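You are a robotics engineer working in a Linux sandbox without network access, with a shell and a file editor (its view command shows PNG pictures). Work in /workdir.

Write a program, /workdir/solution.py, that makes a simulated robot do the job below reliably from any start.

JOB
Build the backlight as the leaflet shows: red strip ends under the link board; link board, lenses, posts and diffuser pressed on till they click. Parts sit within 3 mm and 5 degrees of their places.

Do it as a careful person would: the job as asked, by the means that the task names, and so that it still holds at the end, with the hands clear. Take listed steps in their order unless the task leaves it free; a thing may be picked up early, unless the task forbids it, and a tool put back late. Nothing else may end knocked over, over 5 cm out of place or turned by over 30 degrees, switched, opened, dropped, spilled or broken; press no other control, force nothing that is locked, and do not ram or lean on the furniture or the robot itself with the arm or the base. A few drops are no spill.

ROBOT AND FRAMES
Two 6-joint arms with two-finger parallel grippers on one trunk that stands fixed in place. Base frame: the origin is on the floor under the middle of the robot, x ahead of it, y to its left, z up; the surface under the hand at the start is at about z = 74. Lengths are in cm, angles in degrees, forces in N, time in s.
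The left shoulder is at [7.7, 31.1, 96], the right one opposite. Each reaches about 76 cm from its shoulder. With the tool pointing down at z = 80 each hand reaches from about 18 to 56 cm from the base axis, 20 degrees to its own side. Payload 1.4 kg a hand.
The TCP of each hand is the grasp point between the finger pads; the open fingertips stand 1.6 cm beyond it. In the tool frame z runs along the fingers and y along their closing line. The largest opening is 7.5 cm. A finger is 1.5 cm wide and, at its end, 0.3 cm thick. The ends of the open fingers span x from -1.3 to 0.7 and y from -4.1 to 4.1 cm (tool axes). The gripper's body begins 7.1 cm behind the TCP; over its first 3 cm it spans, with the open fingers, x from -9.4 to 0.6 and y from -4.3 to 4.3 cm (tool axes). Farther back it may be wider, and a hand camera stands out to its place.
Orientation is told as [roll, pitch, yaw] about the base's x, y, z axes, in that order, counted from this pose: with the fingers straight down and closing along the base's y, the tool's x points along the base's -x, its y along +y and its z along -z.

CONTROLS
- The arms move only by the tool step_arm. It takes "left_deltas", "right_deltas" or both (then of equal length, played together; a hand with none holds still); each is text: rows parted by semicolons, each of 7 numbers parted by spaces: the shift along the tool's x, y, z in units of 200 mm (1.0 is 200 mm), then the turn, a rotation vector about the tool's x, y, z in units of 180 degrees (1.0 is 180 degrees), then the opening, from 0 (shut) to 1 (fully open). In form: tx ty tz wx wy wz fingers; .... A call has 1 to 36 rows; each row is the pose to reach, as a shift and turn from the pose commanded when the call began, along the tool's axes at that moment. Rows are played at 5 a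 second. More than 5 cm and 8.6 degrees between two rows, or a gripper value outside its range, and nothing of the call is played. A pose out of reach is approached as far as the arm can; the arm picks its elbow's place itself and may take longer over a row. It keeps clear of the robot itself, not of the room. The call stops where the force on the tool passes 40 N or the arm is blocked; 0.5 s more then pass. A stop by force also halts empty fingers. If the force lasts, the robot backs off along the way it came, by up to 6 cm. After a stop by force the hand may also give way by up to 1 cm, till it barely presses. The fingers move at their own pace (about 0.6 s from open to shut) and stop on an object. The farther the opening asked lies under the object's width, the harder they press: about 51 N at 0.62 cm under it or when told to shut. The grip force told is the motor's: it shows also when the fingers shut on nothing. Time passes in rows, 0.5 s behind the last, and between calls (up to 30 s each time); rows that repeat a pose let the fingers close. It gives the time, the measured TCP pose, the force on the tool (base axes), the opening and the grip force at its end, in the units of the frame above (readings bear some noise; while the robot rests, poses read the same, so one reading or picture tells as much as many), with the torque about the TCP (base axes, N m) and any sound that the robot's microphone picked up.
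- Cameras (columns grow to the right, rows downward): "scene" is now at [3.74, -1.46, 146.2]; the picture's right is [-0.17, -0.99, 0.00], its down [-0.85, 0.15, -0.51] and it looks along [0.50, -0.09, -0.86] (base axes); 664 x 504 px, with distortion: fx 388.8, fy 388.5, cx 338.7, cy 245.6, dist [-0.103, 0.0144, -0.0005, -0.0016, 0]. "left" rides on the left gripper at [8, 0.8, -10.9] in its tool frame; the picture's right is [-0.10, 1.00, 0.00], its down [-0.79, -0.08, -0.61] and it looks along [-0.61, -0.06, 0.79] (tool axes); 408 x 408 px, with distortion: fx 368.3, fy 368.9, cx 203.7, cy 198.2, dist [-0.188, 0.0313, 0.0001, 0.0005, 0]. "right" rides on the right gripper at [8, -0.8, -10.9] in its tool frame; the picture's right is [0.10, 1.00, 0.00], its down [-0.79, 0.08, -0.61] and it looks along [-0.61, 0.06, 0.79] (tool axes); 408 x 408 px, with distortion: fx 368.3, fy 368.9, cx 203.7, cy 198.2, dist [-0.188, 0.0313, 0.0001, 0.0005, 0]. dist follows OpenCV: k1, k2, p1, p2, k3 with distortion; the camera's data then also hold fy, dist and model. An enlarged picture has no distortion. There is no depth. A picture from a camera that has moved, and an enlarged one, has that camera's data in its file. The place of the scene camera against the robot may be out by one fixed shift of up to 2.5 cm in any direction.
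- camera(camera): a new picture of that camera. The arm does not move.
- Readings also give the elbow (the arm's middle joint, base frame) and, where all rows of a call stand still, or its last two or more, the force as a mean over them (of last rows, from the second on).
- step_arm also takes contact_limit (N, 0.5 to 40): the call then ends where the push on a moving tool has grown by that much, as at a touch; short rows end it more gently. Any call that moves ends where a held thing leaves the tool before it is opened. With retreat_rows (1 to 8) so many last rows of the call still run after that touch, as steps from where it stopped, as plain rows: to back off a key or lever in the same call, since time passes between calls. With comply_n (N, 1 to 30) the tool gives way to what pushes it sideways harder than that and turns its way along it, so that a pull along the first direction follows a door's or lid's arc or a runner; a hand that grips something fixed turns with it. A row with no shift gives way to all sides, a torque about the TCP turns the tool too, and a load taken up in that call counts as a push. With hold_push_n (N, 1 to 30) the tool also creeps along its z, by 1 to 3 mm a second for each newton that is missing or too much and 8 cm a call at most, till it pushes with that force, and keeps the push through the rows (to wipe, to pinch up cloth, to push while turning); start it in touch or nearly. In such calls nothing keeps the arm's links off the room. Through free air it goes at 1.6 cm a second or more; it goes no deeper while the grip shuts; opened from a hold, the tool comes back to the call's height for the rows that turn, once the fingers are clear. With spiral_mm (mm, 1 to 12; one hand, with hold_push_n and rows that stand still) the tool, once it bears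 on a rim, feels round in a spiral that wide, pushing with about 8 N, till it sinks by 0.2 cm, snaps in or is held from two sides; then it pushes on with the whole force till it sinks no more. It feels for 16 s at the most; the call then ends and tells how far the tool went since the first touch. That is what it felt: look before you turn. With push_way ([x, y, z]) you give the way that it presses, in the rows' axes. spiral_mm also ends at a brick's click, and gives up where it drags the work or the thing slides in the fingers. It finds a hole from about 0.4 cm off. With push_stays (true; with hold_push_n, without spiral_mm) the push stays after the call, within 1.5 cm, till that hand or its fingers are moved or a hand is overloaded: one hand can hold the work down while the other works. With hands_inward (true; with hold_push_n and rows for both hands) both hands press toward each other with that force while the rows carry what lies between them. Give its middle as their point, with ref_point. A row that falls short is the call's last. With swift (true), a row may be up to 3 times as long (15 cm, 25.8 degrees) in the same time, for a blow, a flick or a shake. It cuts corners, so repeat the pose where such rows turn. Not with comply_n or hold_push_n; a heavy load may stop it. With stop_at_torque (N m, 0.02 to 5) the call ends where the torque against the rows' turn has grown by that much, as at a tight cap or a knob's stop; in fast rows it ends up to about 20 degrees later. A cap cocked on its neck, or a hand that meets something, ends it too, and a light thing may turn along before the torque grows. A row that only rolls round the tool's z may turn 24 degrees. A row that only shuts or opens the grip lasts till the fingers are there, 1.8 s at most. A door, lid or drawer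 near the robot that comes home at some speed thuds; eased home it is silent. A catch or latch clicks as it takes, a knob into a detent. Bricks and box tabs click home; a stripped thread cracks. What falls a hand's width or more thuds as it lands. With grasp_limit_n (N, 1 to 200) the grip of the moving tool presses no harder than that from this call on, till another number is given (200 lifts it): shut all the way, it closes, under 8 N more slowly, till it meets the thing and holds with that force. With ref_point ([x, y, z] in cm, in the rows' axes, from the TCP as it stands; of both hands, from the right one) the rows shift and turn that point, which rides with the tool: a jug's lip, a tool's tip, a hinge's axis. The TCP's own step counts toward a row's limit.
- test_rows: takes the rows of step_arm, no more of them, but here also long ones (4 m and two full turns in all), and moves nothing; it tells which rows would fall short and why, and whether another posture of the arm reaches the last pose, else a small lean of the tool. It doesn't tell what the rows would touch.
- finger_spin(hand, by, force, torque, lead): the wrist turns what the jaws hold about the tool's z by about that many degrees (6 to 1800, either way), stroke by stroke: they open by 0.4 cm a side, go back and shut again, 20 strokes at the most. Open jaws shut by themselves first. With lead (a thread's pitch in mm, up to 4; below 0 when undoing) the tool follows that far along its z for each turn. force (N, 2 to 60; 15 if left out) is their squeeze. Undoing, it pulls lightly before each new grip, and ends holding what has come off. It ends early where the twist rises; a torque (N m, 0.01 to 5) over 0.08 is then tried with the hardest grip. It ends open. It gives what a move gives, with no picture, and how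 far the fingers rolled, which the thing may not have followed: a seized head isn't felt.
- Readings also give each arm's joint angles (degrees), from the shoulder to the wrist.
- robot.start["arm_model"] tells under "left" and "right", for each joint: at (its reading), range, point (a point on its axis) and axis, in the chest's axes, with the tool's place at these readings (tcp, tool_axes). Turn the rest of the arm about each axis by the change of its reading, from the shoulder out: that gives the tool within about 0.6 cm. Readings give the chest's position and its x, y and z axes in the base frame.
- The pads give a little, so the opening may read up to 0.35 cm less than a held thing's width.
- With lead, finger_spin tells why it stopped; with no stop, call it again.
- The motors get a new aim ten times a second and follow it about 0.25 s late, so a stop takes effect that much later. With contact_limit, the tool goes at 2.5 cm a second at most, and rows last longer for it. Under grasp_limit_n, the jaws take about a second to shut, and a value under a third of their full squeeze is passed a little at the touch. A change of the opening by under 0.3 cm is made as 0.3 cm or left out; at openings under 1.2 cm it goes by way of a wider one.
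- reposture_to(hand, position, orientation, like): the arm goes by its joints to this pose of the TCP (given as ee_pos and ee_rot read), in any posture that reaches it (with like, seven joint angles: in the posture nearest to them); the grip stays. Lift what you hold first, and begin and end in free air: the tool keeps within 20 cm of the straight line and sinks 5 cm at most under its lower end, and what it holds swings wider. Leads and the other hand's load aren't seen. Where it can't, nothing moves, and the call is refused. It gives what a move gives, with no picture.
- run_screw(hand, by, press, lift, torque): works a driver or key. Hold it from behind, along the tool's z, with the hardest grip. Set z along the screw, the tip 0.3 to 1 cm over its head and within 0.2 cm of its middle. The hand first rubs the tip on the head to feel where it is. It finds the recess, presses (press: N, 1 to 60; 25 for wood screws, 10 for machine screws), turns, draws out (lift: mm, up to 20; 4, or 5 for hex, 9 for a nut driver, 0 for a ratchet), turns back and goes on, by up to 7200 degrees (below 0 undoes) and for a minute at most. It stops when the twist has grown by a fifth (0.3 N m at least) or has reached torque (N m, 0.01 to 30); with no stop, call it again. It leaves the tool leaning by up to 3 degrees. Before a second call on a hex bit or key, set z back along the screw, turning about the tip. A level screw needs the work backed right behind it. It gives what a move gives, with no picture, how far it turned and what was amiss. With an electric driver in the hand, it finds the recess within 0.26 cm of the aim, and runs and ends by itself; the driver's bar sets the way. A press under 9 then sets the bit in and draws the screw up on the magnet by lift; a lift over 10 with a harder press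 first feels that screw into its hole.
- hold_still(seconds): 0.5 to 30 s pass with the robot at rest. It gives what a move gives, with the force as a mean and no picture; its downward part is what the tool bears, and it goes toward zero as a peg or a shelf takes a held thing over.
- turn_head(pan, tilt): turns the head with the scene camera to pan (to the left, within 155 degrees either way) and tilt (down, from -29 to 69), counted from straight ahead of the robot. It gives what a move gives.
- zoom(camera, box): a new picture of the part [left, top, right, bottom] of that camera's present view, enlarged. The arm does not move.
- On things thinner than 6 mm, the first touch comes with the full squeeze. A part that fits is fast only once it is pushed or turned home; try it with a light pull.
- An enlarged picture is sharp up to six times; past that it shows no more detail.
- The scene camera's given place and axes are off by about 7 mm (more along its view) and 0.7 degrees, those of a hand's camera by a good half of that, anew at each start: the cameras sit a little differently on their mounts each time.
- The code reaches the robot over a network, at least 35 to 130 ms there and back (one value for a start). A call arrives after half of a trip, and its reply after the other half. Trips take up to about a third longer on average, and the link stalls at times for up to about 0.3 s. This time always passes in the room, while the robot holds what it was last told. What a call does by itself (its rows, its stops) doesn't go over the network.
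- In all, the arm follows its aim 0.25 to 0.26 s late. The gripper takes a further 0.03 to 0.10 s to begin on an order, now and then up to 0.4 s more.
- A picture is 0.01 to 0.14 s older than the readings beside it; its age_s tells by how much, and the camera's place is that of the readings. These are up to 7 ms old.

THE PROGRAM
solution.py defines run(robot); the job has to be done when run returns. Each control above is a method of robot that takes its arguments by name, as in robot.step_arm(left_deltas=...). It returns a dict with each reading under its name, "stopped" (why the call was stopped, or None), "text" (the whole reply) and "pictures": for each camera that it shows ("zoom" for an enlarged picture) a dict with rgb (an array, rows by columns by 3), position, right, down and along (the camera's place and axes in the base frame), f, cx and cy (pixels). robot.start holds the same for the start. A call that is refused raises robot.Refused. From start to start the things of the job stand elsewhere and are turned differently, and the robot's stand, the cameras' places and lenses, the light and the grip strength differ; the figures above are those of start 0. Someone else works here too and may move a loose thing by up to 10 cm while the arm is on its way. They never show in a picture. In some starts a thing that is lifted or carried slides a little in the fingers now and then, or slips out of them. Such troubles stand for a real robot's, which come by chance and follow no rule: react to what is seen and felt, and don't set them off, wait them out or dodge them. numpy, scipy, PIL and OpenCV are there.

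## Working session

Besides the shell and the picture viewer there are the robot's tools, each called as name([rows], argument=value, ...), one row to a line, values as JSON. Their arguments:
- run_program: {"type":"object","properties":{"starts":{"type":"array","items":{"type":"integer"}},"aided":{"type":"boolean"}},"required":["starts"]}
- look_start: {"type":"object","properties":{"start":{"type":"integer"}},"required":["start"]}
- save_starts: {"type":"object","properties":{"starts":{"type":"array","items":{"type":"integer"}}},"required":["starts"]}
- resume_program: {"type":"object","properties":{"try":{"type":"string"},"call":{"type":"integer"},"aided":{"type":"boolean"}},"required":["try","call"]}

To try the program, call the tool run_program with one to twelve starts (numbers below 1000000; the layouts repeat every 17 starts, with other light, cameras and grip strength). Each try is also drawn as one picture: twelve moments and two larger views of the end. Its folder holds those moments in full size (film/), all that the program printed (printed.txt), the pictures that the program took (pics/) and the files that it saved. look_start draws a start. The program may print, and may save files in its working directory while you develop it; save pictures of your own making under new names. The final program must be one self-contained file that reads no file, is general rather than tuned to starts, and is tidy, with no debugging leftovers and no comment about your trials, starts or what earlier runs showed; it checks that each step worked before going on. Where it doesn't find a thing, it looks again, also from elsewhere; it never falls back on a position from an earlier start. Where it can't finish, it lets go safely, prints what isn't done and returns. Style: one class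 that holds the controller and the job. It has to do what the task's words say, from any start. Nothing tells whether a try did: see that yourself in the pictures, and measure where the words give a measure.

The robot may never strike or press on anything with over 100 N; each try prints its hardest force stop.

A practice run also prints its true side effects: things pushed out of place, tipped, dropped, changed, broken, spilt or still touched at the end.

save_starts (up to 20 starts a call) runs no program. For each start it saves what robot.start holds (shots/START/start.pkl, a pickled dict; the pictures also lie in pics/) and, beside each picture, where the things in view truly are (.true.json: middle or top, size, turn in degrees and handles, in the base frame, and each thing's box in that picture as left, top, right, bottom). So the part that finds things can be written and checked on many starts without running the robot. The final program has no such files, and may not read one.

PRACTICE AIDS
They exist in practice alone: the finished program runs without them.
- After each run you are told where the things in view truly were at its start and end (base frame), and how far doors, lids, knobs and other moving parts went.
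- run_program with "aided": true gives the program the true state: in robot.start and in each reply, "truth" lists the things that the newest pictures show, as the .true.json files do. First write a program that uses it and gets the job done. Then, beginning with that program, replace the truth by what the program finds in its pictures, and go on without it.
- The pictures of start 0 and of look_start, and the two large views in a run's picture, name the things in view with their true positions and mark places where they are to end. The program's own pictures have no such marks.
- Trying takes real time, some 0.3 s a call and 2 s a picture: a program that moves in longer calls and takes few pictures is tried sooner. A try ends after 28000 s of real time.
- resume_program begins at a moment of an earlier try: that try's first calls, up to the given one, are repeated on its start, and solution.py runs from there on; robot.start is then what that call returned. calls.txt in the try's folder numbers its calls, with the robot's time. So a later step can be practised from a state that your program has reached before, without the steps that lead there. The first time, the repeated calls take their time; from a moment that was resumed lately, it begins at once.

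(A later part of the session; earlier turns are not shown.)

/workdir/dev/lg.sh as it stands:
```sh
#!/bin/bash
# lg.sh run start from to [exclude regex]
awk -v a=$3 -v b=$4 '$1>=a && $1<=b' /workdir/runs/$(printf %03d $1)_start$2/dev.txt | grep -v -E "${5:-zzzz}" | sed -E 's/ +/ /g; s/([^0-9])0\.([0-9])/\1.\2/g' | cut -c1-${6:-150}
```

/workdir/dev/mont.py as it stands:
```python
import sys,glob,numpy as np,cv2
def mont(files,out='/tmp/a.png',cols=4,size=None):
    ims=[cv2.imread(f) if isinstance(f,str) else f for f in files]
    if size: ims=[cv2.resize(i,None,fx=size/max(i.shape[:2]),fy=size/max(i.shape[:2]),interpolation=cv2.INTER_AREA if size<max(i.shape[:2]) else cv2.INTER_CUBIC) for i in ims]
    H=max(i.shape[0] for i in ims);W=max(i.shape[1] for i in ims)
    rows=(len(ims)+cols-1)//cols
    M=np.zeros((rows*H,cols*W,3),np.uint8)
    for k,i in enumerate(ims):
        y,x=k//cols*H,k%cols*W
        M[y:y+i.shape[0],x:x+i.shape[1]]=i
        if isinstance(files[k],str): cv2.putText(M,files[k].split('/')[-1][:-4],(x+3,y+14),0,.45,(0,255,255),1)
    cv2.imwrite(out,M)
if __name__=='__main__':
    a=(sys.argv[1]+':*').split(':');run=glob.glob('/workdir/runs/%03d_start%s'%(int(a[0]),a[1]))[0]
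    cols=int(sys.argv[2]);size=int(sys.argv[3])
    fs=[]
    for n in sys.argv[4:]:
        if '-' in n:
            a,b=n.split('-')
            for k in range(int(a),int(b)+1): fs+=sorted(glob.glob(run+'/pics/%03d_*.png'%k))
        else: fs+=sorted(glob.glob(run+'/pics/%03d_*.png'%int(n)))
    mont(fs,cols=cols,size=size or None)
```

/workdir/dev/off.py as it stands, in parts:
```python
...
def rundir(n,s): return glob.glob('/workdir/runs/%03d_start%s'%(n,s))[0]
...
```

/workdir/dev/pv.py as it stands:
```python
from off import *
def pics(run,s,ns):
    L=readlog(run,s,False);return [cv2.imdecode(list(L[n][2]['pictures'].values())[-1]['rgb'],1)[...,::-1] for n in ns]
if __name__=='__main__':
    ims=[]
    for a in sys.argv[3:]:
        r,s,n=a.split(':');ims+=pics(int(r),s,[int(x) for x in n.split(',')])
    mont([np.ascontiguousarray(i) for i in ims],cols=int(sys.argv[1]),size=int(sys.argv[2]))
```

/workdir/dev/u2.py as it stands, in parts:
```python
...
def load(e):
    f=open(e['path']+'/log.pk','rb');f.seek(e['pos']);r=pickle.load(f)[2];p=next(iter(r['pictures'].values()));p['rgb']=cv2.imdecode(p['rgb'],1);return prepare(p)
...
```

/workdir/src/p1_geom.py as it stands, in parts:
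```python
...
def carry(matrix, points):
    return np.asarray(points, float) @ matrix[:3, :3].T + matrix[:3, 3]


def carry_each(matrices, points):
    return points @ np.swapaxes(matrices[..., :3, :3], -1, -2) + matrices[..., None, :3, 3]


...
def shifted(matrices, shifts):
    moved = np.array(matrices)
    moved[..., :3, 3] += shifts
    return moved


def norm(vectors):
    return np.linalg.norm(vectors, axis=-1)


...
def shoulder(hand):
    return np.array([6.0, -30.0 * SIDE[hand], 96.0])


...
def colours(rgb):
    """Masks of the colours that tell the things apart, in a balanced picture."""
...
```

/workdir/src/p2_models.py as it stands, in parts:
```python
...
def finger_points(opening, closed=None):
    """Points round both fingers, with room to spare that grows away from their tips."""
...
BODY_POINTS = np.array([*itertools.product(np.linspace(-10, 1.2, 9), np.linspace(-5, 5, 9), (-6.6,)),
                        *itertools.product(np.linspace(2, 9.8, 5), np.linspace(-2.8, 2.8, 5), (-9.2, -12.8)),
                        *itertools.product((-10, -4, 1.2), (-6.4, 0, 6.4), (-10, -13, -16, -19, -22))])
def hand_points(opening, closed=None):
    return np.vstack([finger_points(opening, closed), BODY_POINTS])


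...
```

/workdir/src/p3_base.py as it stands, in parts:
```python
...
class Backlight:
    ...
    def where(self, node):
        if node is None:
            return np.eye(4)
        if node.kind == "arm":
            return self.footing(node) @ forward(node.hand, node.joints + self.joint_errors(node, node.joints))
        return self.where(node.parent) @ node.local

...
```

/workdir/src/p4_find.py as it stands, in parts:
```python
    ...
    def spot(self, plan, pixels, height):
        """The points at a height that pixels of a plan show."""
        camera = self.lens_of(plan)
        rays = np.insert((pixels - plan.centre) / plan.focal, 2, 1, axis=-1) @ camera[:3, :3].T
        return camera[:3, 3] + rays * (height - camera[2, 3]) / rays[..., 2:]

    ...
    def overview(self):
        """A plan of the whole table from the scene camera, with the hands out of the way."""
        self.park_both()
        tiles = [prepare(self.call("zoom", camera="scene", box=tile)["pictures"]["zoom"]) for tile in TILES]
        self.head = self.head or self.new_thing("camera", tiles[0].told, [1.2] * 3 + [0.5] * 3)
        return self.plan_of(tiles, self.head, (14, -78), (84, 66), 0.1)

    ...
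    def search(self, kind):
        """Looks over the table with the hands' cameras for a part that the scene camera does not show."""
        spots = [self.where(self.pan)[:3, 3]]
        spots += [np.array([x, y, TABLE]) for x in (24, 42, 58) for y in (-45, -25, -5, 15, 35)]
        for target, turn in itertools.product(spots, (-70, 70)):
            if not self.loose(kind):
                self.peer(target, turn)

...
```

```bash
cd /workdir/dev; export PYTHONPATH=$PYTHONPATH:.; cat > pl1.py <<'E'
from off import *
import re
out=pickle.load(open(rundir(17,0)+'/probe.pk','rb'))
data=[];why={}
for hand,y,lean,side,yaw,z,Ts,text in out:
    m=re.search(r'\(row (\d+): (.*?); short by ([\d.]+) cm',text)
    if not m: data.append((hand,y,lean,side,yaw,z,Ts[-1],False));continue
    k=int(m[1])-1;why[m[2]]=why.get(m[2],0)+1
    if 'body' in m[2] and k>0: data.append((hand,y,lean,side,yaw,z,shifted(Ts[k],.25*X),True))
if __name__=='__main__':
    print(why)
    for key in sorted({(d[2],d[3],d[4]) for d in data}):
        print(key,' | '.join(' '.join('%.0f:%.1f%s'%(d[5],d[6][0,3],'' if d[7] else '-') for d in data if (d[2],d[3],d[4])==key and (d[0],d[1])==hy) for hy in (('left',12),('left',30),('right',-12))))
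E
python3 pl1.py
```

```text
{"the arm would meet the robot's body": 243, 'the arm would meet the other arm': 1}
(-20, 0, -100) 76:25.8 79:24.8 82:21.2 86:18.8 90:15.5- |  | 
(-20, 0, -60) 76:24.2 79:24.2 82:22.2 86:20.2 |  | 
(-20, 0, 0) 76:20.2 79:20.2 82:20.2 86:20.2 90:15.5- |  | 
(-20, 0, 60) 76:16.8 79:17.2 82:17.8 86:17.2 90:15.5- |  | 
(-20, 0, 100) 76:21.2 79:19.8 82:19.8 86:19.8 90:15.5- |  | 
(0, -20, -100) 76:25.2 79:24.2 82:21.2 86:19.2 90:15.5- |  | 
(0, -20, -60) 76:23.2 79:22.2 82:21.2 86:20.2 90:15.5- |  | 
(0, -20, 0) 76:19.8 79:19.8 82:19.8 86:19.8 90:15.5- |  | 
(0, -20, 60) 76:16.2 79:17.2 82:17.8 86:17.8 90:15.5- |  | 
(0, -20, 100) 76:19.8 79:19.8 82:19.8 86:19.8 90:15.5- |  | 
(0, 0, -100) 76:27.2 79:27.2 82:23.8 86:19.8 90:15.5- | 76:23.8 79:23.8 82:22.8 86:20.8 90:19.2 | 76:21.2 79:21.2 82:20.8 86:19.8 90:15.5-
(0, 0, -60) 76:25.2 79:25.2 82:23.2 86:20.8 90:15.5- | 76:21.8 79:21.8 82:21.2 86:20.2 90:17.8 | 76:17.8 79:17.8 82:17.8 86:17.2 90:15.5-
(0, 0, 0) 76:21.2 79:21.2 82:20.8 86:19.8 90:15.5- | 76:20.2 79:20.2 82:22.8 86:22.2 90:21.2 | 76:21.2 79:21.2 82:20.8 86:19.8 90:15.5-
(0, 0, 60) 76:17.8 79:17.8 82:17.8 86:17.2 90:15.5- | 76:21.8 79:21.8 82:21.2 86:20.2 90:17.8 | 76:25.2 79:25.2 82:23.2 86:20.8 90:15.5-
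(0, 0, 100) 76:21.2 79:21.2 82:20.8 86:19.8 90:15.5- | 76:23.8 79:23.8 82:22.8 86:20.8 90:19.2 | 76:27.2 79:27.2 82:23.8 86:19.8 90:15.5-
(0, 20, -100) 76:28.8 79:28.8 82:28.8 86:20.2 90:15.5- |  | 
(0, 20, -60) 76:25.2 79:26.8 82:26.8 86:22.2 90:15.5- |  | 
(0, 20, 0) 76:24.8 79:22.8 82:22.8 86:20.2 90:15.5- |  | 
(0, 20, 60) 76:29.2 79:19.2 82:18.8 86:17.2 90:15.5- |  | 
(0, 20, 100) 76:27.2 79:22.8 82:22.2 86:19.8 90:15.5- |  | 
(25, 0, -100) 76:27.8 79:28.8 82:28.8 86:22.2 90:15.5- | 82:26.2 86:22.2 90:20.8 | 76:26.8 79:22.8 82:22.8 86:20.2 90:15.5-
(25, 0, -60) 76:27.2 79:27.2 82:25.8 86:21.2 90:15.5- | 79:23.8 82:23.8 86:20.8 90:19.2 | 76:29.2 79:19.2 82:18.8 86:17.8 90:15.5-
(25, 0, 0) 76:24.8 79:24.8 82:22.2 86:19.8 90:16.2 | 76:30.8 79:30.8 82:24.8 86:26.2 90:26.8 | 76:24.8 79:24.8 82:22.2 86:19.8 90:16.2
(25, 0, 60) 76:29.2 79:19.2 82:19.2 86:17.8 90:15.5- | 79:24.2 82:24.2 86:20.8 90:20.2 | 76:27.2 79:27.2 82:25.8 86:21.2 90:15.5-
(25, 0, 100) 76:26.8 79:22.2 82:22.8 86:20.2 90:15.5- | 82:25.8 86:22.2 90:21.2 | 76:27.8 79:28.8 82:28.8 86:22.2 90:15.5-
(40, 0, -100) 86:28.2 90:15.5- |  | 
(40, 0, -60) 76:27.8 79:27.8 82:27.2 86:22.2 90:15.5- |  | 
(40, 0, 0) 76:25.8 79:25.8 82:25.8 86:19.8 90:18.8 |  | 
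(40, 0, 60) 76:30.2 79:30.2 82:19.8 86:18.2 90:15.5- |  | 
(40, 0, 100) 76:29.2 79:23.5- 82:22.8 86:21.8 90:15.5- |  | 
```

```bash
cd /workdir/dev; export PYTHONPATH=$PYTHONPATH:.; cat > pl2.py <<'E'
from pl1 import *
P=hand_points(2.6)
def sd(W,lo,hi):
    q=np.maximum(lo-W,W-hi);return norm(np.maximum(q,0))+np.minimum(q.max(-1),0)
rows=[]
for hand,y,lean,side,yaw,z,T,hit in data:
    if y==30: continue
    W=carry(T,P);s=sd(W,np.array([-20,-42,79.5]),np.array([16.8,42,86]));k=s.argmin()
    if hand=='left' and (hit or s[k]<1): print(lean,side,yaw,z,hit,'%.1f'%s[k],P[k],W[k][[0,2]],end=' || ' if len(rows)%2==0 else '\n');rows.append(s[k])
E
python3 pl2.py | sed 's/  */ /g'
```

```text
0 0 0 75.5 True -1.3 [ 5.9 -2.8 -9.2] [15.42 84.7 ] || 0 0 0 79 True -0.2 [ 1.2 -5. -6.6] [16.57 85.6 ]
0 0 0 82 True 0.2 [ 1.22 -3.76 -3.9 ] [17.03 85.9 ] || 0 0 0 86 True 0.7 [ 0.85 -2.21 -0.2 ] [17.49 86.2 ]
0 0 60 75.5 True -1.3 [ 2. 2.8 -9.2] [15.39 84.7 ] || 0 0 60 79 True -1.0 [ 1.37 4.42 -5.4 ] [15.79 84.4 ]
0 0 60 82 True -0.6 [ 1.1 3.23 -2.7 ] [16.22 84.7 ] || 0 0 60 86 True -0.5 [0.74 1.87 0.9 ] [16.26 85.1 ]
0 0 -60 75.5 True -0.5 [-10. -6.4 -10. ] [15.55 85.5 ] || 0 0 -60 79 True 0.1 [-10. -5. -6.6] [16.85 85.6 ]
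0 0 -60 82 True 0.9 [-5.45 -3.76 -3.9 ] [17.72 85.9 ] || 0 0 -60 86 True 1.1 [-2.66 -2.39 -0.8 ] [17.53 86.8 ]
0 0 100 75.5 True -1.3 [ 5.9 2.8 -9.2] [15.22 84.7 ] || 0 0 100 79 True -0.1 [ 1.2 5. -6.6] [16.74 85.6 ]
0 0 100 82 True 0.3 [ 1.22 3.76 -3.9 ] [17.14 85.9 ] || 0 0 100 86 True 0.8 [ 0.85 2.21 -0.2 ] [17.54 86.2 ]
0 0 -100 75.5 True -0.7 [-10. -5. -6.6] [16.07 82.1 ] || 0 0 -100 79 True -0.4 [-10. -5. -6.6] [16.07 85.6 ]
0 0 -100 82 True 0.4 [-5.45 -3.76 -3.9 ] [17.18 85.9 ] || 0 0 -100 86 True 0.2 [-2.12 -2.21 -0.2 ] [16.85 86.2 ]
25 0 0 75.5 True -3.0 [ 9.8 -2.8 -12.8] [13.77 82.96] || 25 0 0 79 True -2.1 [ 9.8 -2.8 -9.2] [14.7 83.2]
25 0 0 82 True 0.2 [ 9.8 -2.8 -9.2] [12.2 86.2] || 25 0 0 86 True 0.5 [ 0.91 -2.39 -0.8 ] [17.15 86.34]
25 0 0 90 True 2.3 [ 0.67 -1.45 1.6 ] [15.15 88.27] || 25 0 60 75.5 True -0.5 [ 9.8 2.8 -12.8] [16.26 84.01]
25 0 60 79 True -1.8 [ 9.8 2.8 -9.2] [ 7.19 84.24] || 25 0 60 82 True -0.7 [ 1.37 4.42 -5.4 ] [16.15 84.99]
25 0 60 86 True -0.3 [ 0.91 2.39 -0.8 ] [16.46 85.66] || 25 0 -60 75.5 True -1.7 [-10. -6.4 -10. ] [14.99 84.33]
25 0 -60 79 True 0.3 [-10. -5. -6.6] [17.1 85.26] || 25 0 -60 82 True 1.2 [-6.8 -4.42 -5.4 ] [17.72 86.71]
25 0 -60 86 True 1.1 [-2.66 -2.39 -0.8 ] [17.87 86.41] || 25 0 100 75.5 True -1.0 [ 9.8 2.8 -9.2] [15.77 83.39]
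25 0 100 79 True -1.0 [ 1.54 5.17 -7.1 ] [15.82 83.4 ] || 25 0 100 82 True -0.0 [ 1.2 5. -6.6] [16.8 85.99]
25 0 100 86 True 0.6 [ 1. 2.79 -1.7 ] [17.22 86.45] || 25 0 -100 75.5 True -2.1 [-10. -6.4 -13. ] [13.01 83.88]
25 0 -100 79 True -1.3 [-10. -6.4 -10. ] [14.79 84.67] || 25 0 -100 82 True -0.6 [-10. -5. -6.6] [16.24 85.17]
25 0 -100 86 True 0.8 [-4.37 -3.23 -2.7 ] [16.4 86.78] || -20 0 0 75.5 True -0.2 [ 1.2 -6.4 -10. ] [16.61 85.31]
-20 0 0 79 True 0.2 [ 1.2 -5. -6.6] [17. 85.61] || -20 0 0 82 True 0.6 [ 1.22 -3.76 -3.9 ] [17.4 86.08]
-20 0 0 86 True 1.3 [ 0.79 -2.02 0.4 ] [18.12 85.89] || -20 0 60 75.5 True -1.7 [ 5.9 -2.8 -9.2] [13.24 84.32]
-20 0 60 79 True -0.5 [ 0.91 2.39 -0.8 ] [16.28 80.62] || -20 0 60 82 True -0.2 [0.67 1.65 1.6 ] [16.59 81.1 ]
-20 0 60 86 True -0.7 [0.67 1.65 1.6 ] [16.09 85.1 ] || -20 0 -60 75.5 True -0.1 [-10. -6.4 -10. ] [16.67 85.08]
-20 0 -60 79 True 0.4 [-10. -5. -6.6] [17.21 84.97] || -20 0 -60 82 True 0.8 [-5.45 -3.76 -3.9 ] [17.55 85.85]
-20 0 -60 86 True 0.8 [-2.12 -2.21 -0.2 ] [17.48 86.48] || -20 0 100 75.5 True -1.5 [ 9.8 2.8 -9.2] [14.57 84.51]
-20 0 100 79 True 0.0 [ 1.37 4.42 -5.4 ] [16.84 85.48] || -20 0 100 82 True 0.5 [ 1.1 3.23 -2.7 ] [17.3 85.56]
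-20 0 100 86 True 0.9 [0.79 2.02 0.4 ] [17.71 86.26] || -20 0 -100 75.5 True -0.6 [-10. -5. -6.6] [16.21 83.98]
-20 0 -100 79 True 0.2 [-10. -1.25 -6.6 ] [16.82 86.22] || -20 0 -100 82 True -0.1 [-4.37 -3.23 -2.7 ] [16.59 85.88]
-20 0 -100 86 True -0.0 [-1.13 -1.87 0.9 ] [16.77 85.85] || 40 0 0 75.5 True -1.3 [ 1.2 -6.4 -13. ] [15. 84.69]
40 0 0 79 True -2.9 [ 9.8 -2.8 -12.8] [13.88 82.51] || 40 0 0 82 True -1.5 [ 9.8 -2.8 -9.2] [15.3 82.75]
40 0 0 86 True 0.3 [ 0.91 -2.39 -0.8 ] [17.12 86.03] || 40 0 0 90 True 2.5 [ 0.67 -1.65 1.6 ] [17.76 88.34]
40 0 60 75.5 True -0.6 [ 9.8 2.8 -12.8] [16.16 80.6 ] || 40 0 60 79 True -0.6 [ 9.8 2.8 -12.8] [16.16 84.1 ]
40 0 60 82 True -1.7 [ 9.8 2.8 -9.2] [ 7.08 84.34] || 40 0 60 86 True -0.2 [ 1. 2.79 -1.7 ] [16.63 85.43]
40 0 -60 75.5 True -2.6 [-10. -6.4 -10. ] [14.19 82.81] || 40 0 -60 79 True -0.1 [-10. -5. -6.6] [16.65 84.49]
40 0 -60 82 True 0.8 [-7.2 -5. -6.6] [17.41 86.59] || 40 0 -60 86 True 1.3 [-2.55 -3.23 -2.7 ] [17.45 87.09]
40 0 100 75.5 True -1.1 [ 9.8 2.8 -12.8] [15.7 84.63] || 40 0 100 79 False -1.9 [ 1.2 6.4 -10. ] [14.88 82.74]
40 0 100 82 True -1.0 [ 1.54 5.17 -7.1 ] [15.77 84.34] || 40 0 100 86 True 0.8 [ 1.22 3.76 -3.9 ] [17.11 86.74]
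40 0 -100 86 True 0.8 [-10. -5. -6.6] [15.42 86.77] || 0 20 0 75.5 True -2.6 [ 9.8 -2.8 -9.2] [14.17 83.19]
0 20 0 79 True -0.7 [ 1.54 -5.17 -7.1 ] [16.05 83.9 ] || 0 20 0 82 True 0.4 [ 1.37 -4.42 -5.4 ] [17.17 85.56]
0 20 0 86 True 0.7 [ 1. -2.79 -1.7 ] [17.11 86.64] || 0 20 60 75.5 True -0.8 [ 9.8 2.8 -12.8] [16.04 85.1 ]
0 20 60 79 True -1.7 [ 9.8 -2.8 -9.2] [ 7.91 84.26] || 0 20 60 82 True -0.4 [ 1.22 1.45 -3.9 ] [16.31 85.55]
0 20 60 86 True -0.4 [0.79 1.45 0.4 ] [16.37 85.64] || 0 20 -60 75.5 True -2.3 [-10. -6.4 -13. ] [12.61 83.66]
0 20 -60 79 True -1.7 [-10. -6.4 -10. ] [14.92 84.34] || 0 20 -60 82 True 0.3 [-10. -5. -6.6] [17.1 84.38]
0 20 -60 86 True 0.8 [-4.37 -3.23 -2.7 ] [17.14 86.69] || 0 20 100 75.5 True -1.2 [ 9.8 2.8 -12.8] [15.63 84.06]
0 20 100 79 True -1.8 [ 9.8 2.8 -9.2] [12.1 84.18] || 0 20 100 82 True 0.4 [ 1.37 4.42 -5.4 ] [16.7 86.35]
0 20 100 86 True 0.5 [ 0.91 2.39 -0.8 ] [17.21 86.3 ] || 0 20 -100 75.5 True -2.2 [-10. -6.4 -10. ] [14.63 81.91]
0 20 -100 79 True -0.6 [-10. -6.4 -10. ] [14.63 85.41] || 0 20 -100 82 True -0.6 [-10. -5. -6.6] [16.22 85.13]
0 20 -100 86 True -0.0 [-2.66 -2.39 -0.8 ] [16.67 86. ] || 0 -20 0 75.5 True -1.4 [ 9.8 -1.4 -9.2] [15.18 84.62]
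0 -20 0 79 True 0.3 [ 1.37 -4.42 -5.4 ] [17.09 85.59] || 0 -20 0 82 True 0.6 [ 1.1 -3.23 -2.7 ] [17.41 85.64]
0 -20 0 86 True 0.9 [ 0.74 -1.87 0.9 ] [17.67 85.79] || 0 -20 60 75.5 True -1.2 [ 3.95 2.8 -9.2 ] [14.53 84.84]
0 -20 60 79 True -0.5 [ 1. 2.79 -1.7 ] [16.31 80.42] || 0 -20 60 82 True -0.4 [0.67 1.65 1.6 ] [16.42 80.41]
0 -20 60 86 True -0.4 [0.67 1.65 1.6 ] [16.42 84.41] || 0 -20 -60 75.5 True 0.4 [-10. -5. -6.6] [17.16 85.52]
0 -20 -60 79 True 1.1 [-6.8 -4.42 -5.4 ] [17.44 86.84] || 0 -20 -60 82 True 0.9 [-4.37 -3.23 -2.7 ] [17.6 86.38]
0 -20 -60 86 True 1.1 [-1.58 -2.02 0.4 ] [17.79 86.44] || 0 -20 100 75.5 True 0.1 [ 1.54 5.17 -7.1 ] [16.91 83. ]
0 -20 100 79 True 0.3 [ 1.37 4.42 -5.4 ] [17.11 84.8 ] || 0 -20 100 82 True 0.6 [ 1.22 3.76 -3.9 ] [17.29 86.3 ]
0 -20 100 86 True 0.9 [0.79 2.02 0.4 ] [17.67 86.01] || 0 -20 -100 75.5 True -0.5 [-10. -5. -6.6] [16.28 84.77]
0 -20 -100 79 True 1.1 [-6.8 -4.42 -5.4 ] [17.91 86.1 ] || 0 -20 -100 82 True -0.0 [-4.37 -3.23 -2.7 ] [16.78 85.82]
0 -20 -100 86 True 0.1 [-1.58 -2.02 0.4 ] [16.86 86.04] || 
```

```bash
cd /workdir/dev; export PYTHONPATH=$PYTHONPATH:.; cat > pl2.py <<'E'
from pl1 import *
from scipy.optimize import minimize
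def sd(W,lo,hi):
    q=np.maximum(lo-W,W-hi);return norm(np.maximum(q,0))+np.minimum(q.max(-1),0)
F=finger_points(7.5);G={'fin':F,'front':BODY_POINTS[:81],'cam':BODY_POINTS[81:131],'rear':BODY_POINTS[131:]}
S=[];I=[]
for hand,y,lean,side,yaw,z,T,hit in data:
    if y==30 or hand!='left': continue
    S.append([sd(carry(T,P),np.array([-20,-42,79.5]),np.array([16.8,42,86])).min() for P in G.values()]);I.append((lean,side,yaw,z,hit))
S=np.array(S);hit=np.array([i[-1] for i in I])
def f(sp):
    m=(S-sp).min(1);return np.where(hit,np.where(m>0,4*m,-m),np.maximum(-m,0)).mean()
r=minimize(f,np.zeros(4),method='Nelder-Mead');print(r.x,r.fun);m=(S-r.x).min(1)
print(np.percentile(m[hit],[0,10,50,90,100]))
for i,s,mm in zip(I,S,m):
    if i[-1] and (mm>.3 or mm<-1): print(i,s,round(mm,1))
print('shoulder')
for hand,y,lean,side,yaw,z,T,hit in data:
    if y==30:
        W=carry(T,hand_points(7.5));k=(norm(W[:,:2]-shoulder(hand)[:2])+np.maximum(W[:,2]-99,0)*3).argmin()
        print(lean,yaw,z,hit,'%.1f'%(np.array([sd(carry(T,P),np.array([-20,-42,79.5]),np.array([16.8,42,86])).min() for P in G.values()])-r.x).min(),'r %.1f z %.1f'%(norm(W[k,:2]-shoulder(hand)[:2]),W[k,2]),end=' | ')
E
python3 pl2.py | sed 's/  */ /g'
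```

```text
[-0.43 0.53 -0.64 -0.54] 0.7872891708324312
[-2.39 -1.54 -0.48 0.11 2.78]
(0, 0, 0, 75.5, True) [-2.51 -0.23 -1.3 -0.5 ] -2.1
(0, 0, 0, 79, True) [-1.6 -0.23 2.2 3. ] -1.2
(0, 0, 60, 75.5, True) [-1.62 -0.92 -1.3 -0.5 ] -1.5
(0, 0, -60, 75.5, True) [-1.75 0.05 6.61 -0.5 ] -1.3
(0, 0, 100, 75.5, True) [-2.23 -0.06 -1.3 -0.5 ] -1.8
(0, 0, 100, 79, True) [-1.56 -0.06 2.2 3. ] -1.1
(0, 0, -100, 75.5, True) [-0.48 -0.73 10.91 -0.5 ] -1.3
(0, 0, -100, 82, True) [-0.1 2.6 9.05 6. ] 0.3
(25, 0, 0, 75.5, True) [-0.76 1.62 -3.03 -0.36] -2.4
(25, 0, 0, 79, True) [-0.76 1.62 -2.1 1.56] -1.5
(25, 0, 0, 90, True) [ 2.27 9.47 8.2 12.56] 2.7
(25, 0, 60, 79, True) [-1.54 -0.85 -1.76 -0.53] -1.4
(25, 0, -60, 75.5, True) [-1.41 0.3 5.49 -1.67] -1.1
(25, 0, -60, 79, True) [-1.45 0.3 6.33 0.84] -1.0
(25, 0, 100, 79, True) [-2.66 -0.5 0.32 -0.51] -2.2
(25, 0, -100, 75.5, True) [ 0.23 -0.21 8.23 -2.12] -1.6
(25, 0, -100, 79, True) [-0.3 -0.56 9.9 -1.33] -1.1
(25, 0, -100, 82, True) [-0.3 -0.56 10.69 1.67] -1.1
(-20, 0, 0, 75.5, True) [-1.96 0.2 0.16 -0.19] -1.5
(-20, 0, 0, 79, True) [-1.46 0.2 3.08 2.81] -1.0
(-20, 0, 60, 75.5, True) [-1.07 -0.36 -1.68 0.88] -1.0
(-20, 0, -100, 75.5, True) [-0.15 -0.59 11.43 1.65] -1.1
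(40, 0, 0, 79, True) [-0.59 1.83 -2.92 -0.11] -2.3
(40, 0, 0, 90, True) [ 2.34 8.28 4.75 10.89] 2.8
(40, 0, 60, 82, True) [-1.36 -0.82 -1.66 -0.29] -1.4
(40, 0, -60, 75.5, True) [-0.21 -0.15 4.55 -2.61] -2.1
(40, 0, -60, 79, True) [-1.7 -0.15 4.59 0.08] -1.3
(40, 0, 100, 82, True) [-2.5 -0.49 1.5 -0.26] -2.1
(0, 20, 0, 75.5, True) [-0.07 1.72 -2.63 -0.47] -2.0
(0, 20, 0, 79, True) [-2.56 -0.28 0.69 0.21] -2.1
(0, 20, 60, 79, True) [-1.17 -0.73 -1.74 0.95] -1.3
(0, 20, -60, 75.5, True) [-0.85 0.43 3.54 -2.34] -1.8
(0, 20, -60, 79, True) [-1.64 0.3 5.88 -1.66] -1.2
(0, 20, 100, 79, True) [-1.4 -0.25 -1.82 1.61] -1.2
(0, 20, -100, 75.5, True) [-0.32 0.71 9.15 -2.17] -1.6
(0, 20, -100, 79, True) [-0.57 -0.58 10.12 -0.59] -1.1
(0, 20, -100, 82, True) [ 0.32 -0.58 11.24 2.21] -1.1
(0, -20, 0, 75.5, True) [-1.53 0.29 -1.38 1.1 ] -1.1
(0, -20, 60, 75.5, True) [-1.32 -0.71 -1.16 -0.02] -1.2
(0, -20, 100, 75.5, True) [-1.68 0.32 0.3 0.21] -1.2
(0, -20, -100, 75.5, True) [-0.23 -0.52 11.28 1.89] -1.0
(0, -20, -100, 79, True) [-0.04 1.57 10.31 5.04] 0.4
shoulder
0 0 75.5 True -0.7 r 4.4 z 84.7 | 0 0 79 True 1.7 r 4.4 z 88.2 | 0 0 82 True 4.9 r 6.9 z 91.2 | 0 0 86 True 5.0 r 6.4 z 95.2 | 0 0 90 True 4.9 r 5.4 z 99.2 | 0 60 75.5 True -2.0 r 8.7 z 82.6 | 0 60 79 True -1.2 r 8.7 z 86.1 | 0 60 82 True -0.6 r 8.3 z 89.1 | 0 60 86 True -0.2 r 7.3 z 93.1 | 0 60 90 True 2.8 r 5.0 z 97.1 | 0 -60 75.5 True -2.0 r 8.7 z 82.6 | 0 -60 79 True -1.2 r 8.7 z 86.1 | 0 -60 82 True -0.6 r 8.3 z 89.1 | 0 -60 86 True -0.2 r 7.3 z 93.1 | 0 -60 90 True 2.8 r 5.0 z 97.1 | 0 100 75.5 True -1.6 r 9.9 z 82.6 | 0 100 79 True -0.6 r 9.9 z 86.1 | 0 100 82 True 0.0 r 9.0 z 89.1 | 0 100 86 True -0.1 r 7.0 z 93.1 | 0 100 90 True 2.8 r 5.5 z 97.1 | 0 -100 75.5 True -1.6 r 9.9 z 82.6 | 0 -100 79 True -0.6 r 9.9 z 86.1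 | 0 -100 82 True 0.0 r 9.0 z 89.1 | 0 -100 86 True -0.1 r 7.0 z 93.1 | 0 -100 90 True 2.8 r 5.5 z 97.1 | 25 0 75.5 True 0.3 r 10.5 z 83.0 | 25 0 79 True 1.1 r 10.5 z 86.5 | 25 0 82 True 0.8 r 4.5 z 89.5 | 25 0 86 True 4.8 r 6.0 z 93.5 | 25 0 90 True 8.8 r 6.5 z 97.5 | 25 60 79 True -1.8 r 4.0 z 96.3 | 25 60 82 True -0.4 r 4.0 z 99.3 | 25 60 86 True -0.2 r 3.2 z 97.9 | 25 60 90 True 1.5 r 3.9 z 99.2 | 25 -60 79 True -2.3 r 3.6 z 96.3 | 25 -60 82 True -0.9 r 3.6 z 99.3 | 25 -60 86 True -0.2 r 3.2 z 97.9 | 25 -60 90 True 1.3 r 3.1 z 99.2 | 25 100 82 True -0.9 r 5.0 z 99.0 | 25 100 86 True -0.1 r 4.2 z 97.5 | 25 100 90 True 2.0 r 4.4 z 98.8 | 25 -100 82 True -0.9 r 5.4 z 99.0 | 25 -100 86 True -0.1 r 4.2 z 97.5 | 25 -100 90 True 1.6 r 4.1 z 98.8 | 
```

```bash
cd /workdir/dev; export PYTHONPATH=$PYTHONPATH:.; bash lg.sh 16 33 612 687 'guess|blot|peak|true|seat|hold' 200; python3 pv.py 3 600 16:33:625,629,646
```

```text
616 957 obs True diffuser 16 [31.94 -21.69 80.84] .96 188 s14
619 959 obs True diffuser 16 [31.94 -21.54 78.15] .95 184 s14
622 962 miss 1.11 [-.66 -.05 .00 -1.22 -2.09 .11]
625 964 miss .30 [.31 .40 .00 .40 -.75 .28]
629 967 miss .21 [.26 .13 .00 .53 .80 .28]
632 969 miss .20 [.21 .00 .00 .12 1.04 -.18]
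635 970 miss .18 [.19 -.01 .00 -.04 1.14 -.10]
638 972 miss .06 [.12 -.03 .00 -.18 1.65 -.01]
642 976 obs True diffuser 16 [29.87 -21.18 77.87] .75 161 s28
642 976 miss .83 [1.19 -.26 .00 -.60 3.55 .11]
646 980 miss .54 [-.18 .13 .00 -1.23 -1.54 -.96]
647 981 NOTE the diffuser can't be lined up
658 991 miss .63 [.04 -.18 .00 -.26 -.02 -.50]
661 993 miss .56 [.13 -.04 .00 .26 -.63 .30]
664 995 miss .50 [-.04 -.00 .00 .25 -.45 -.02]
665 997 down [.15 -.07 .56 -.12 .42 -.17]
667 997 seen down [.23 -.09 .59 .12 .79 -.34]
668 999 pushed [.28 -.10 .26 .08 .61 -.33]
673 1007 check True .15 [-.02 -.02 .14 .03 .01 -.08]
673 1007 PRESS (0 0 3.55)
677 1016 push 8.00 (.40 -.30 9.10) 0
678 1017 push 14.00 (.50 -.30 16.50) 0
679 1019 HEARD snap
679 1019 push 20.00 (.10 .20 22.00) 1
687 1033 NOTE the backlight is built
```

View /tmp/a.png

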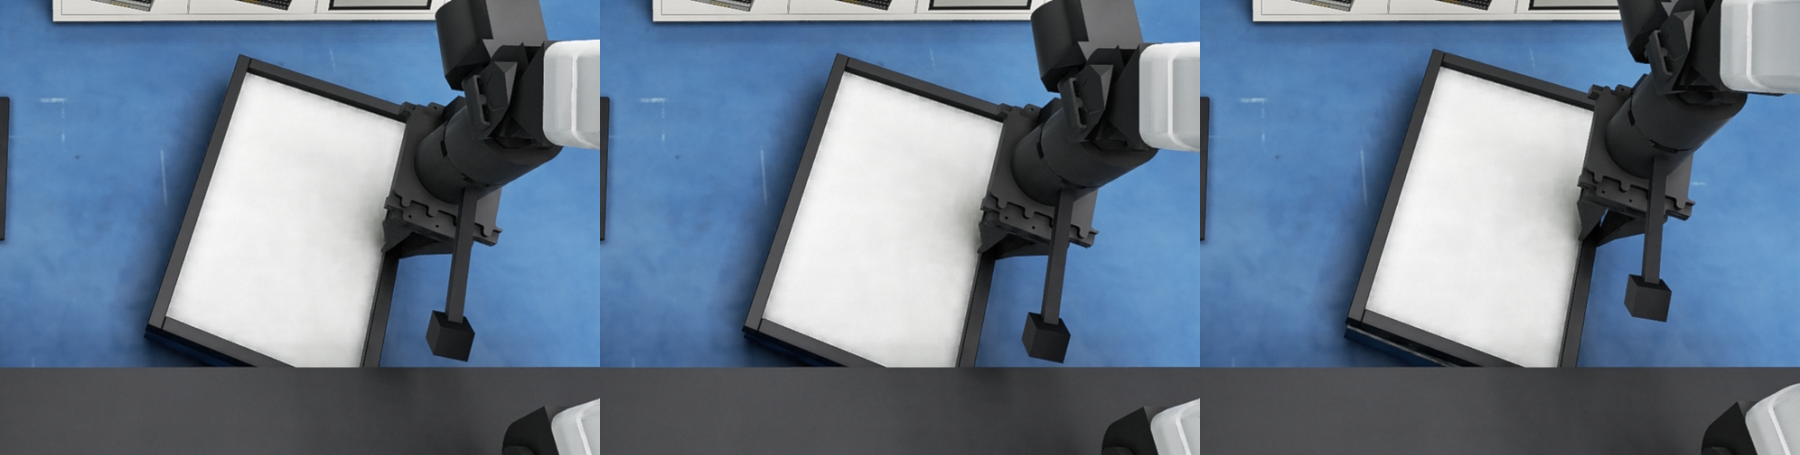

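```bash
cd /workdir/dev; export PYTHONPATH=$PYTHONPATH:.; cat > pl3.py <<'E'
from pl1 import *
def over(tools,points,a,b,c,d):
    x, y, z = np.moveaxis(carry_each(tools, points), -1, 0)
    rear=points[:,2]<-9
    plate=np.where((abs(y)<47)&(z>80.1)&(z<86+np.where(rear,a,c)),16.8+np.where(rear,b,d),0)
    base=np.where(z<100,6+np.sqrt(np.maximum(49-(abs(y)-30)**2,0)),0)
    return np.maximum(np.maximum(plate,base)-x,-9).max(axis=-1)
P=hand_points(2.6)
D=[d for d in data if d[7]]
for prm in ((-.4,-.4,.8,.8),(-1,-.5,1,1),(-1.8,-.5,1,1),(-1.8,0,1.4,1),(-1.2,-1.2,1.2,1.2),(-1.8,-.5,1.5,1.3)):
    o=np.array([over(d[6],P,*prm) for d in D]);print(prm,np.percentile(o,[0,3,10,50,90,97,100]),(o<-.3).sum(),(o>3).sum())
o=np.array([over(d[6],P,-1.8,0,1.4,1) for d in D])
for d,x in zip(D,o):
    if x<-.3 or x>3: print(d[:6],round(x,1),end='; ')
from d3 import load
for r,s in ((14,15),(13,16),(13,7),(12,2)):
    d,T=load(r,s);p=d.overview();sp=d.spot(p,np.dstack(np.meshgrid(*map(np.arange,p.size))),86);b=colours(p.rgb);col=np.argmin(abs(sp[0,:,0]-15))
    dark=b['dark'][:,col]&(p.rgb[:,col].mean(1)>20);print('\n',sp[dark,col,1][[0,-1]],[round(sp[k,np.flatnonzero(b['blue'][k])[0],0],1) for k in (600,700)],end='')
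E
python3 pl3.py
```

```text
(-0.4, -0.4, 0.8, 0.8) [-1.58 -0.48 -0.11  1.14  3.4   8.23  9.39] 15 33
(-1, -0.5, 1, 1) [-1.68 -0.13  0.09  1.31  3.29  7.91  9.22] 5 31
(-1.8, -0.5, 1, 1) [-1.68 -0.23  0.08  1.22  2.53  3.64  4.47] 7 16
(-1.8, 0, 1.4, 1) [-1.18 -0.14  0.21  1.3   2.73  3.79  4.7 ] 6 19
(-1.2, -1.2, 1.2, 1.2) [-2.38 -0.63  0.26  1.41  3.02  7.08  8.52] 10 27
(-1.8, -0.5, 1.5, 1.3) [-1.68  0.04  0.48  1.68  2.85  3.75  4.47] 5 19
('left', 12, 25, 0, 0, 75.5) 3.0; ('left', 12, 25, 0, -100, 75.5) 3.8; ('left', 12, 40, 0, 60, 86) 4.4; ('left', 12, 40, 0, 100, 75.5) -0.3; ('left', 12, 0, 20, -60, 75.5) 4.2; ('left', 12, 0, 20, 100, 79) 4.7; ('left', 12, 0, 20, -100, 86) 3.5; ('left', 30, 0, 0, 100, 82) -0.3; ('left', 30, 0, 0, 100, 90) -0.9; ('left', 30, 0, 0, -100, 82) -0.3; ('left', 30, 0, 0, -100, 90) -0.9; ('left', 30, 25, 0, 0, 79) -1.2; ('left', 30, 25, 0, 60, 79) 3.3; ('left', 30, 25, 0, 60, 82) 3.3; ('left', 30, 25, 0, 60, 86) 4.2; ('left', 30, 25, 0, 60, 90) 3.5; ('left', 30, 25, 0, -60, 79) 3.8; ('left', 30, 25, 0, -60, 82) 3.8; ('left', 30, 25, 0, -60, 86) 4.2; ('left', 30, 25, 0, -60, 90) 4.5; ('left', 30, 25, 0, 100, 86) 3.3; ('left', 30, 25, 0, -100, 86) 3.3; ('left', 30, 25, 0, -100, 90) 3.5; ('right', -12, 25, 0, 0, 75.5) 3.0; ('right', -12, 25, 0, 100, 75.5) 3.8; 
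 [ 46.05 -41.79] [np.float64(21.4), np.float64(21.4)]
 [ 36.45 -43.05] [np.float64(18.3), np.float64(18.2)]
 [ 44.13 -43.46] [np.float64(16.9), np.float64(16.9)]
 [ 43.88 -42.79] [np.float64(16.9), np.float64(16.9)]
```

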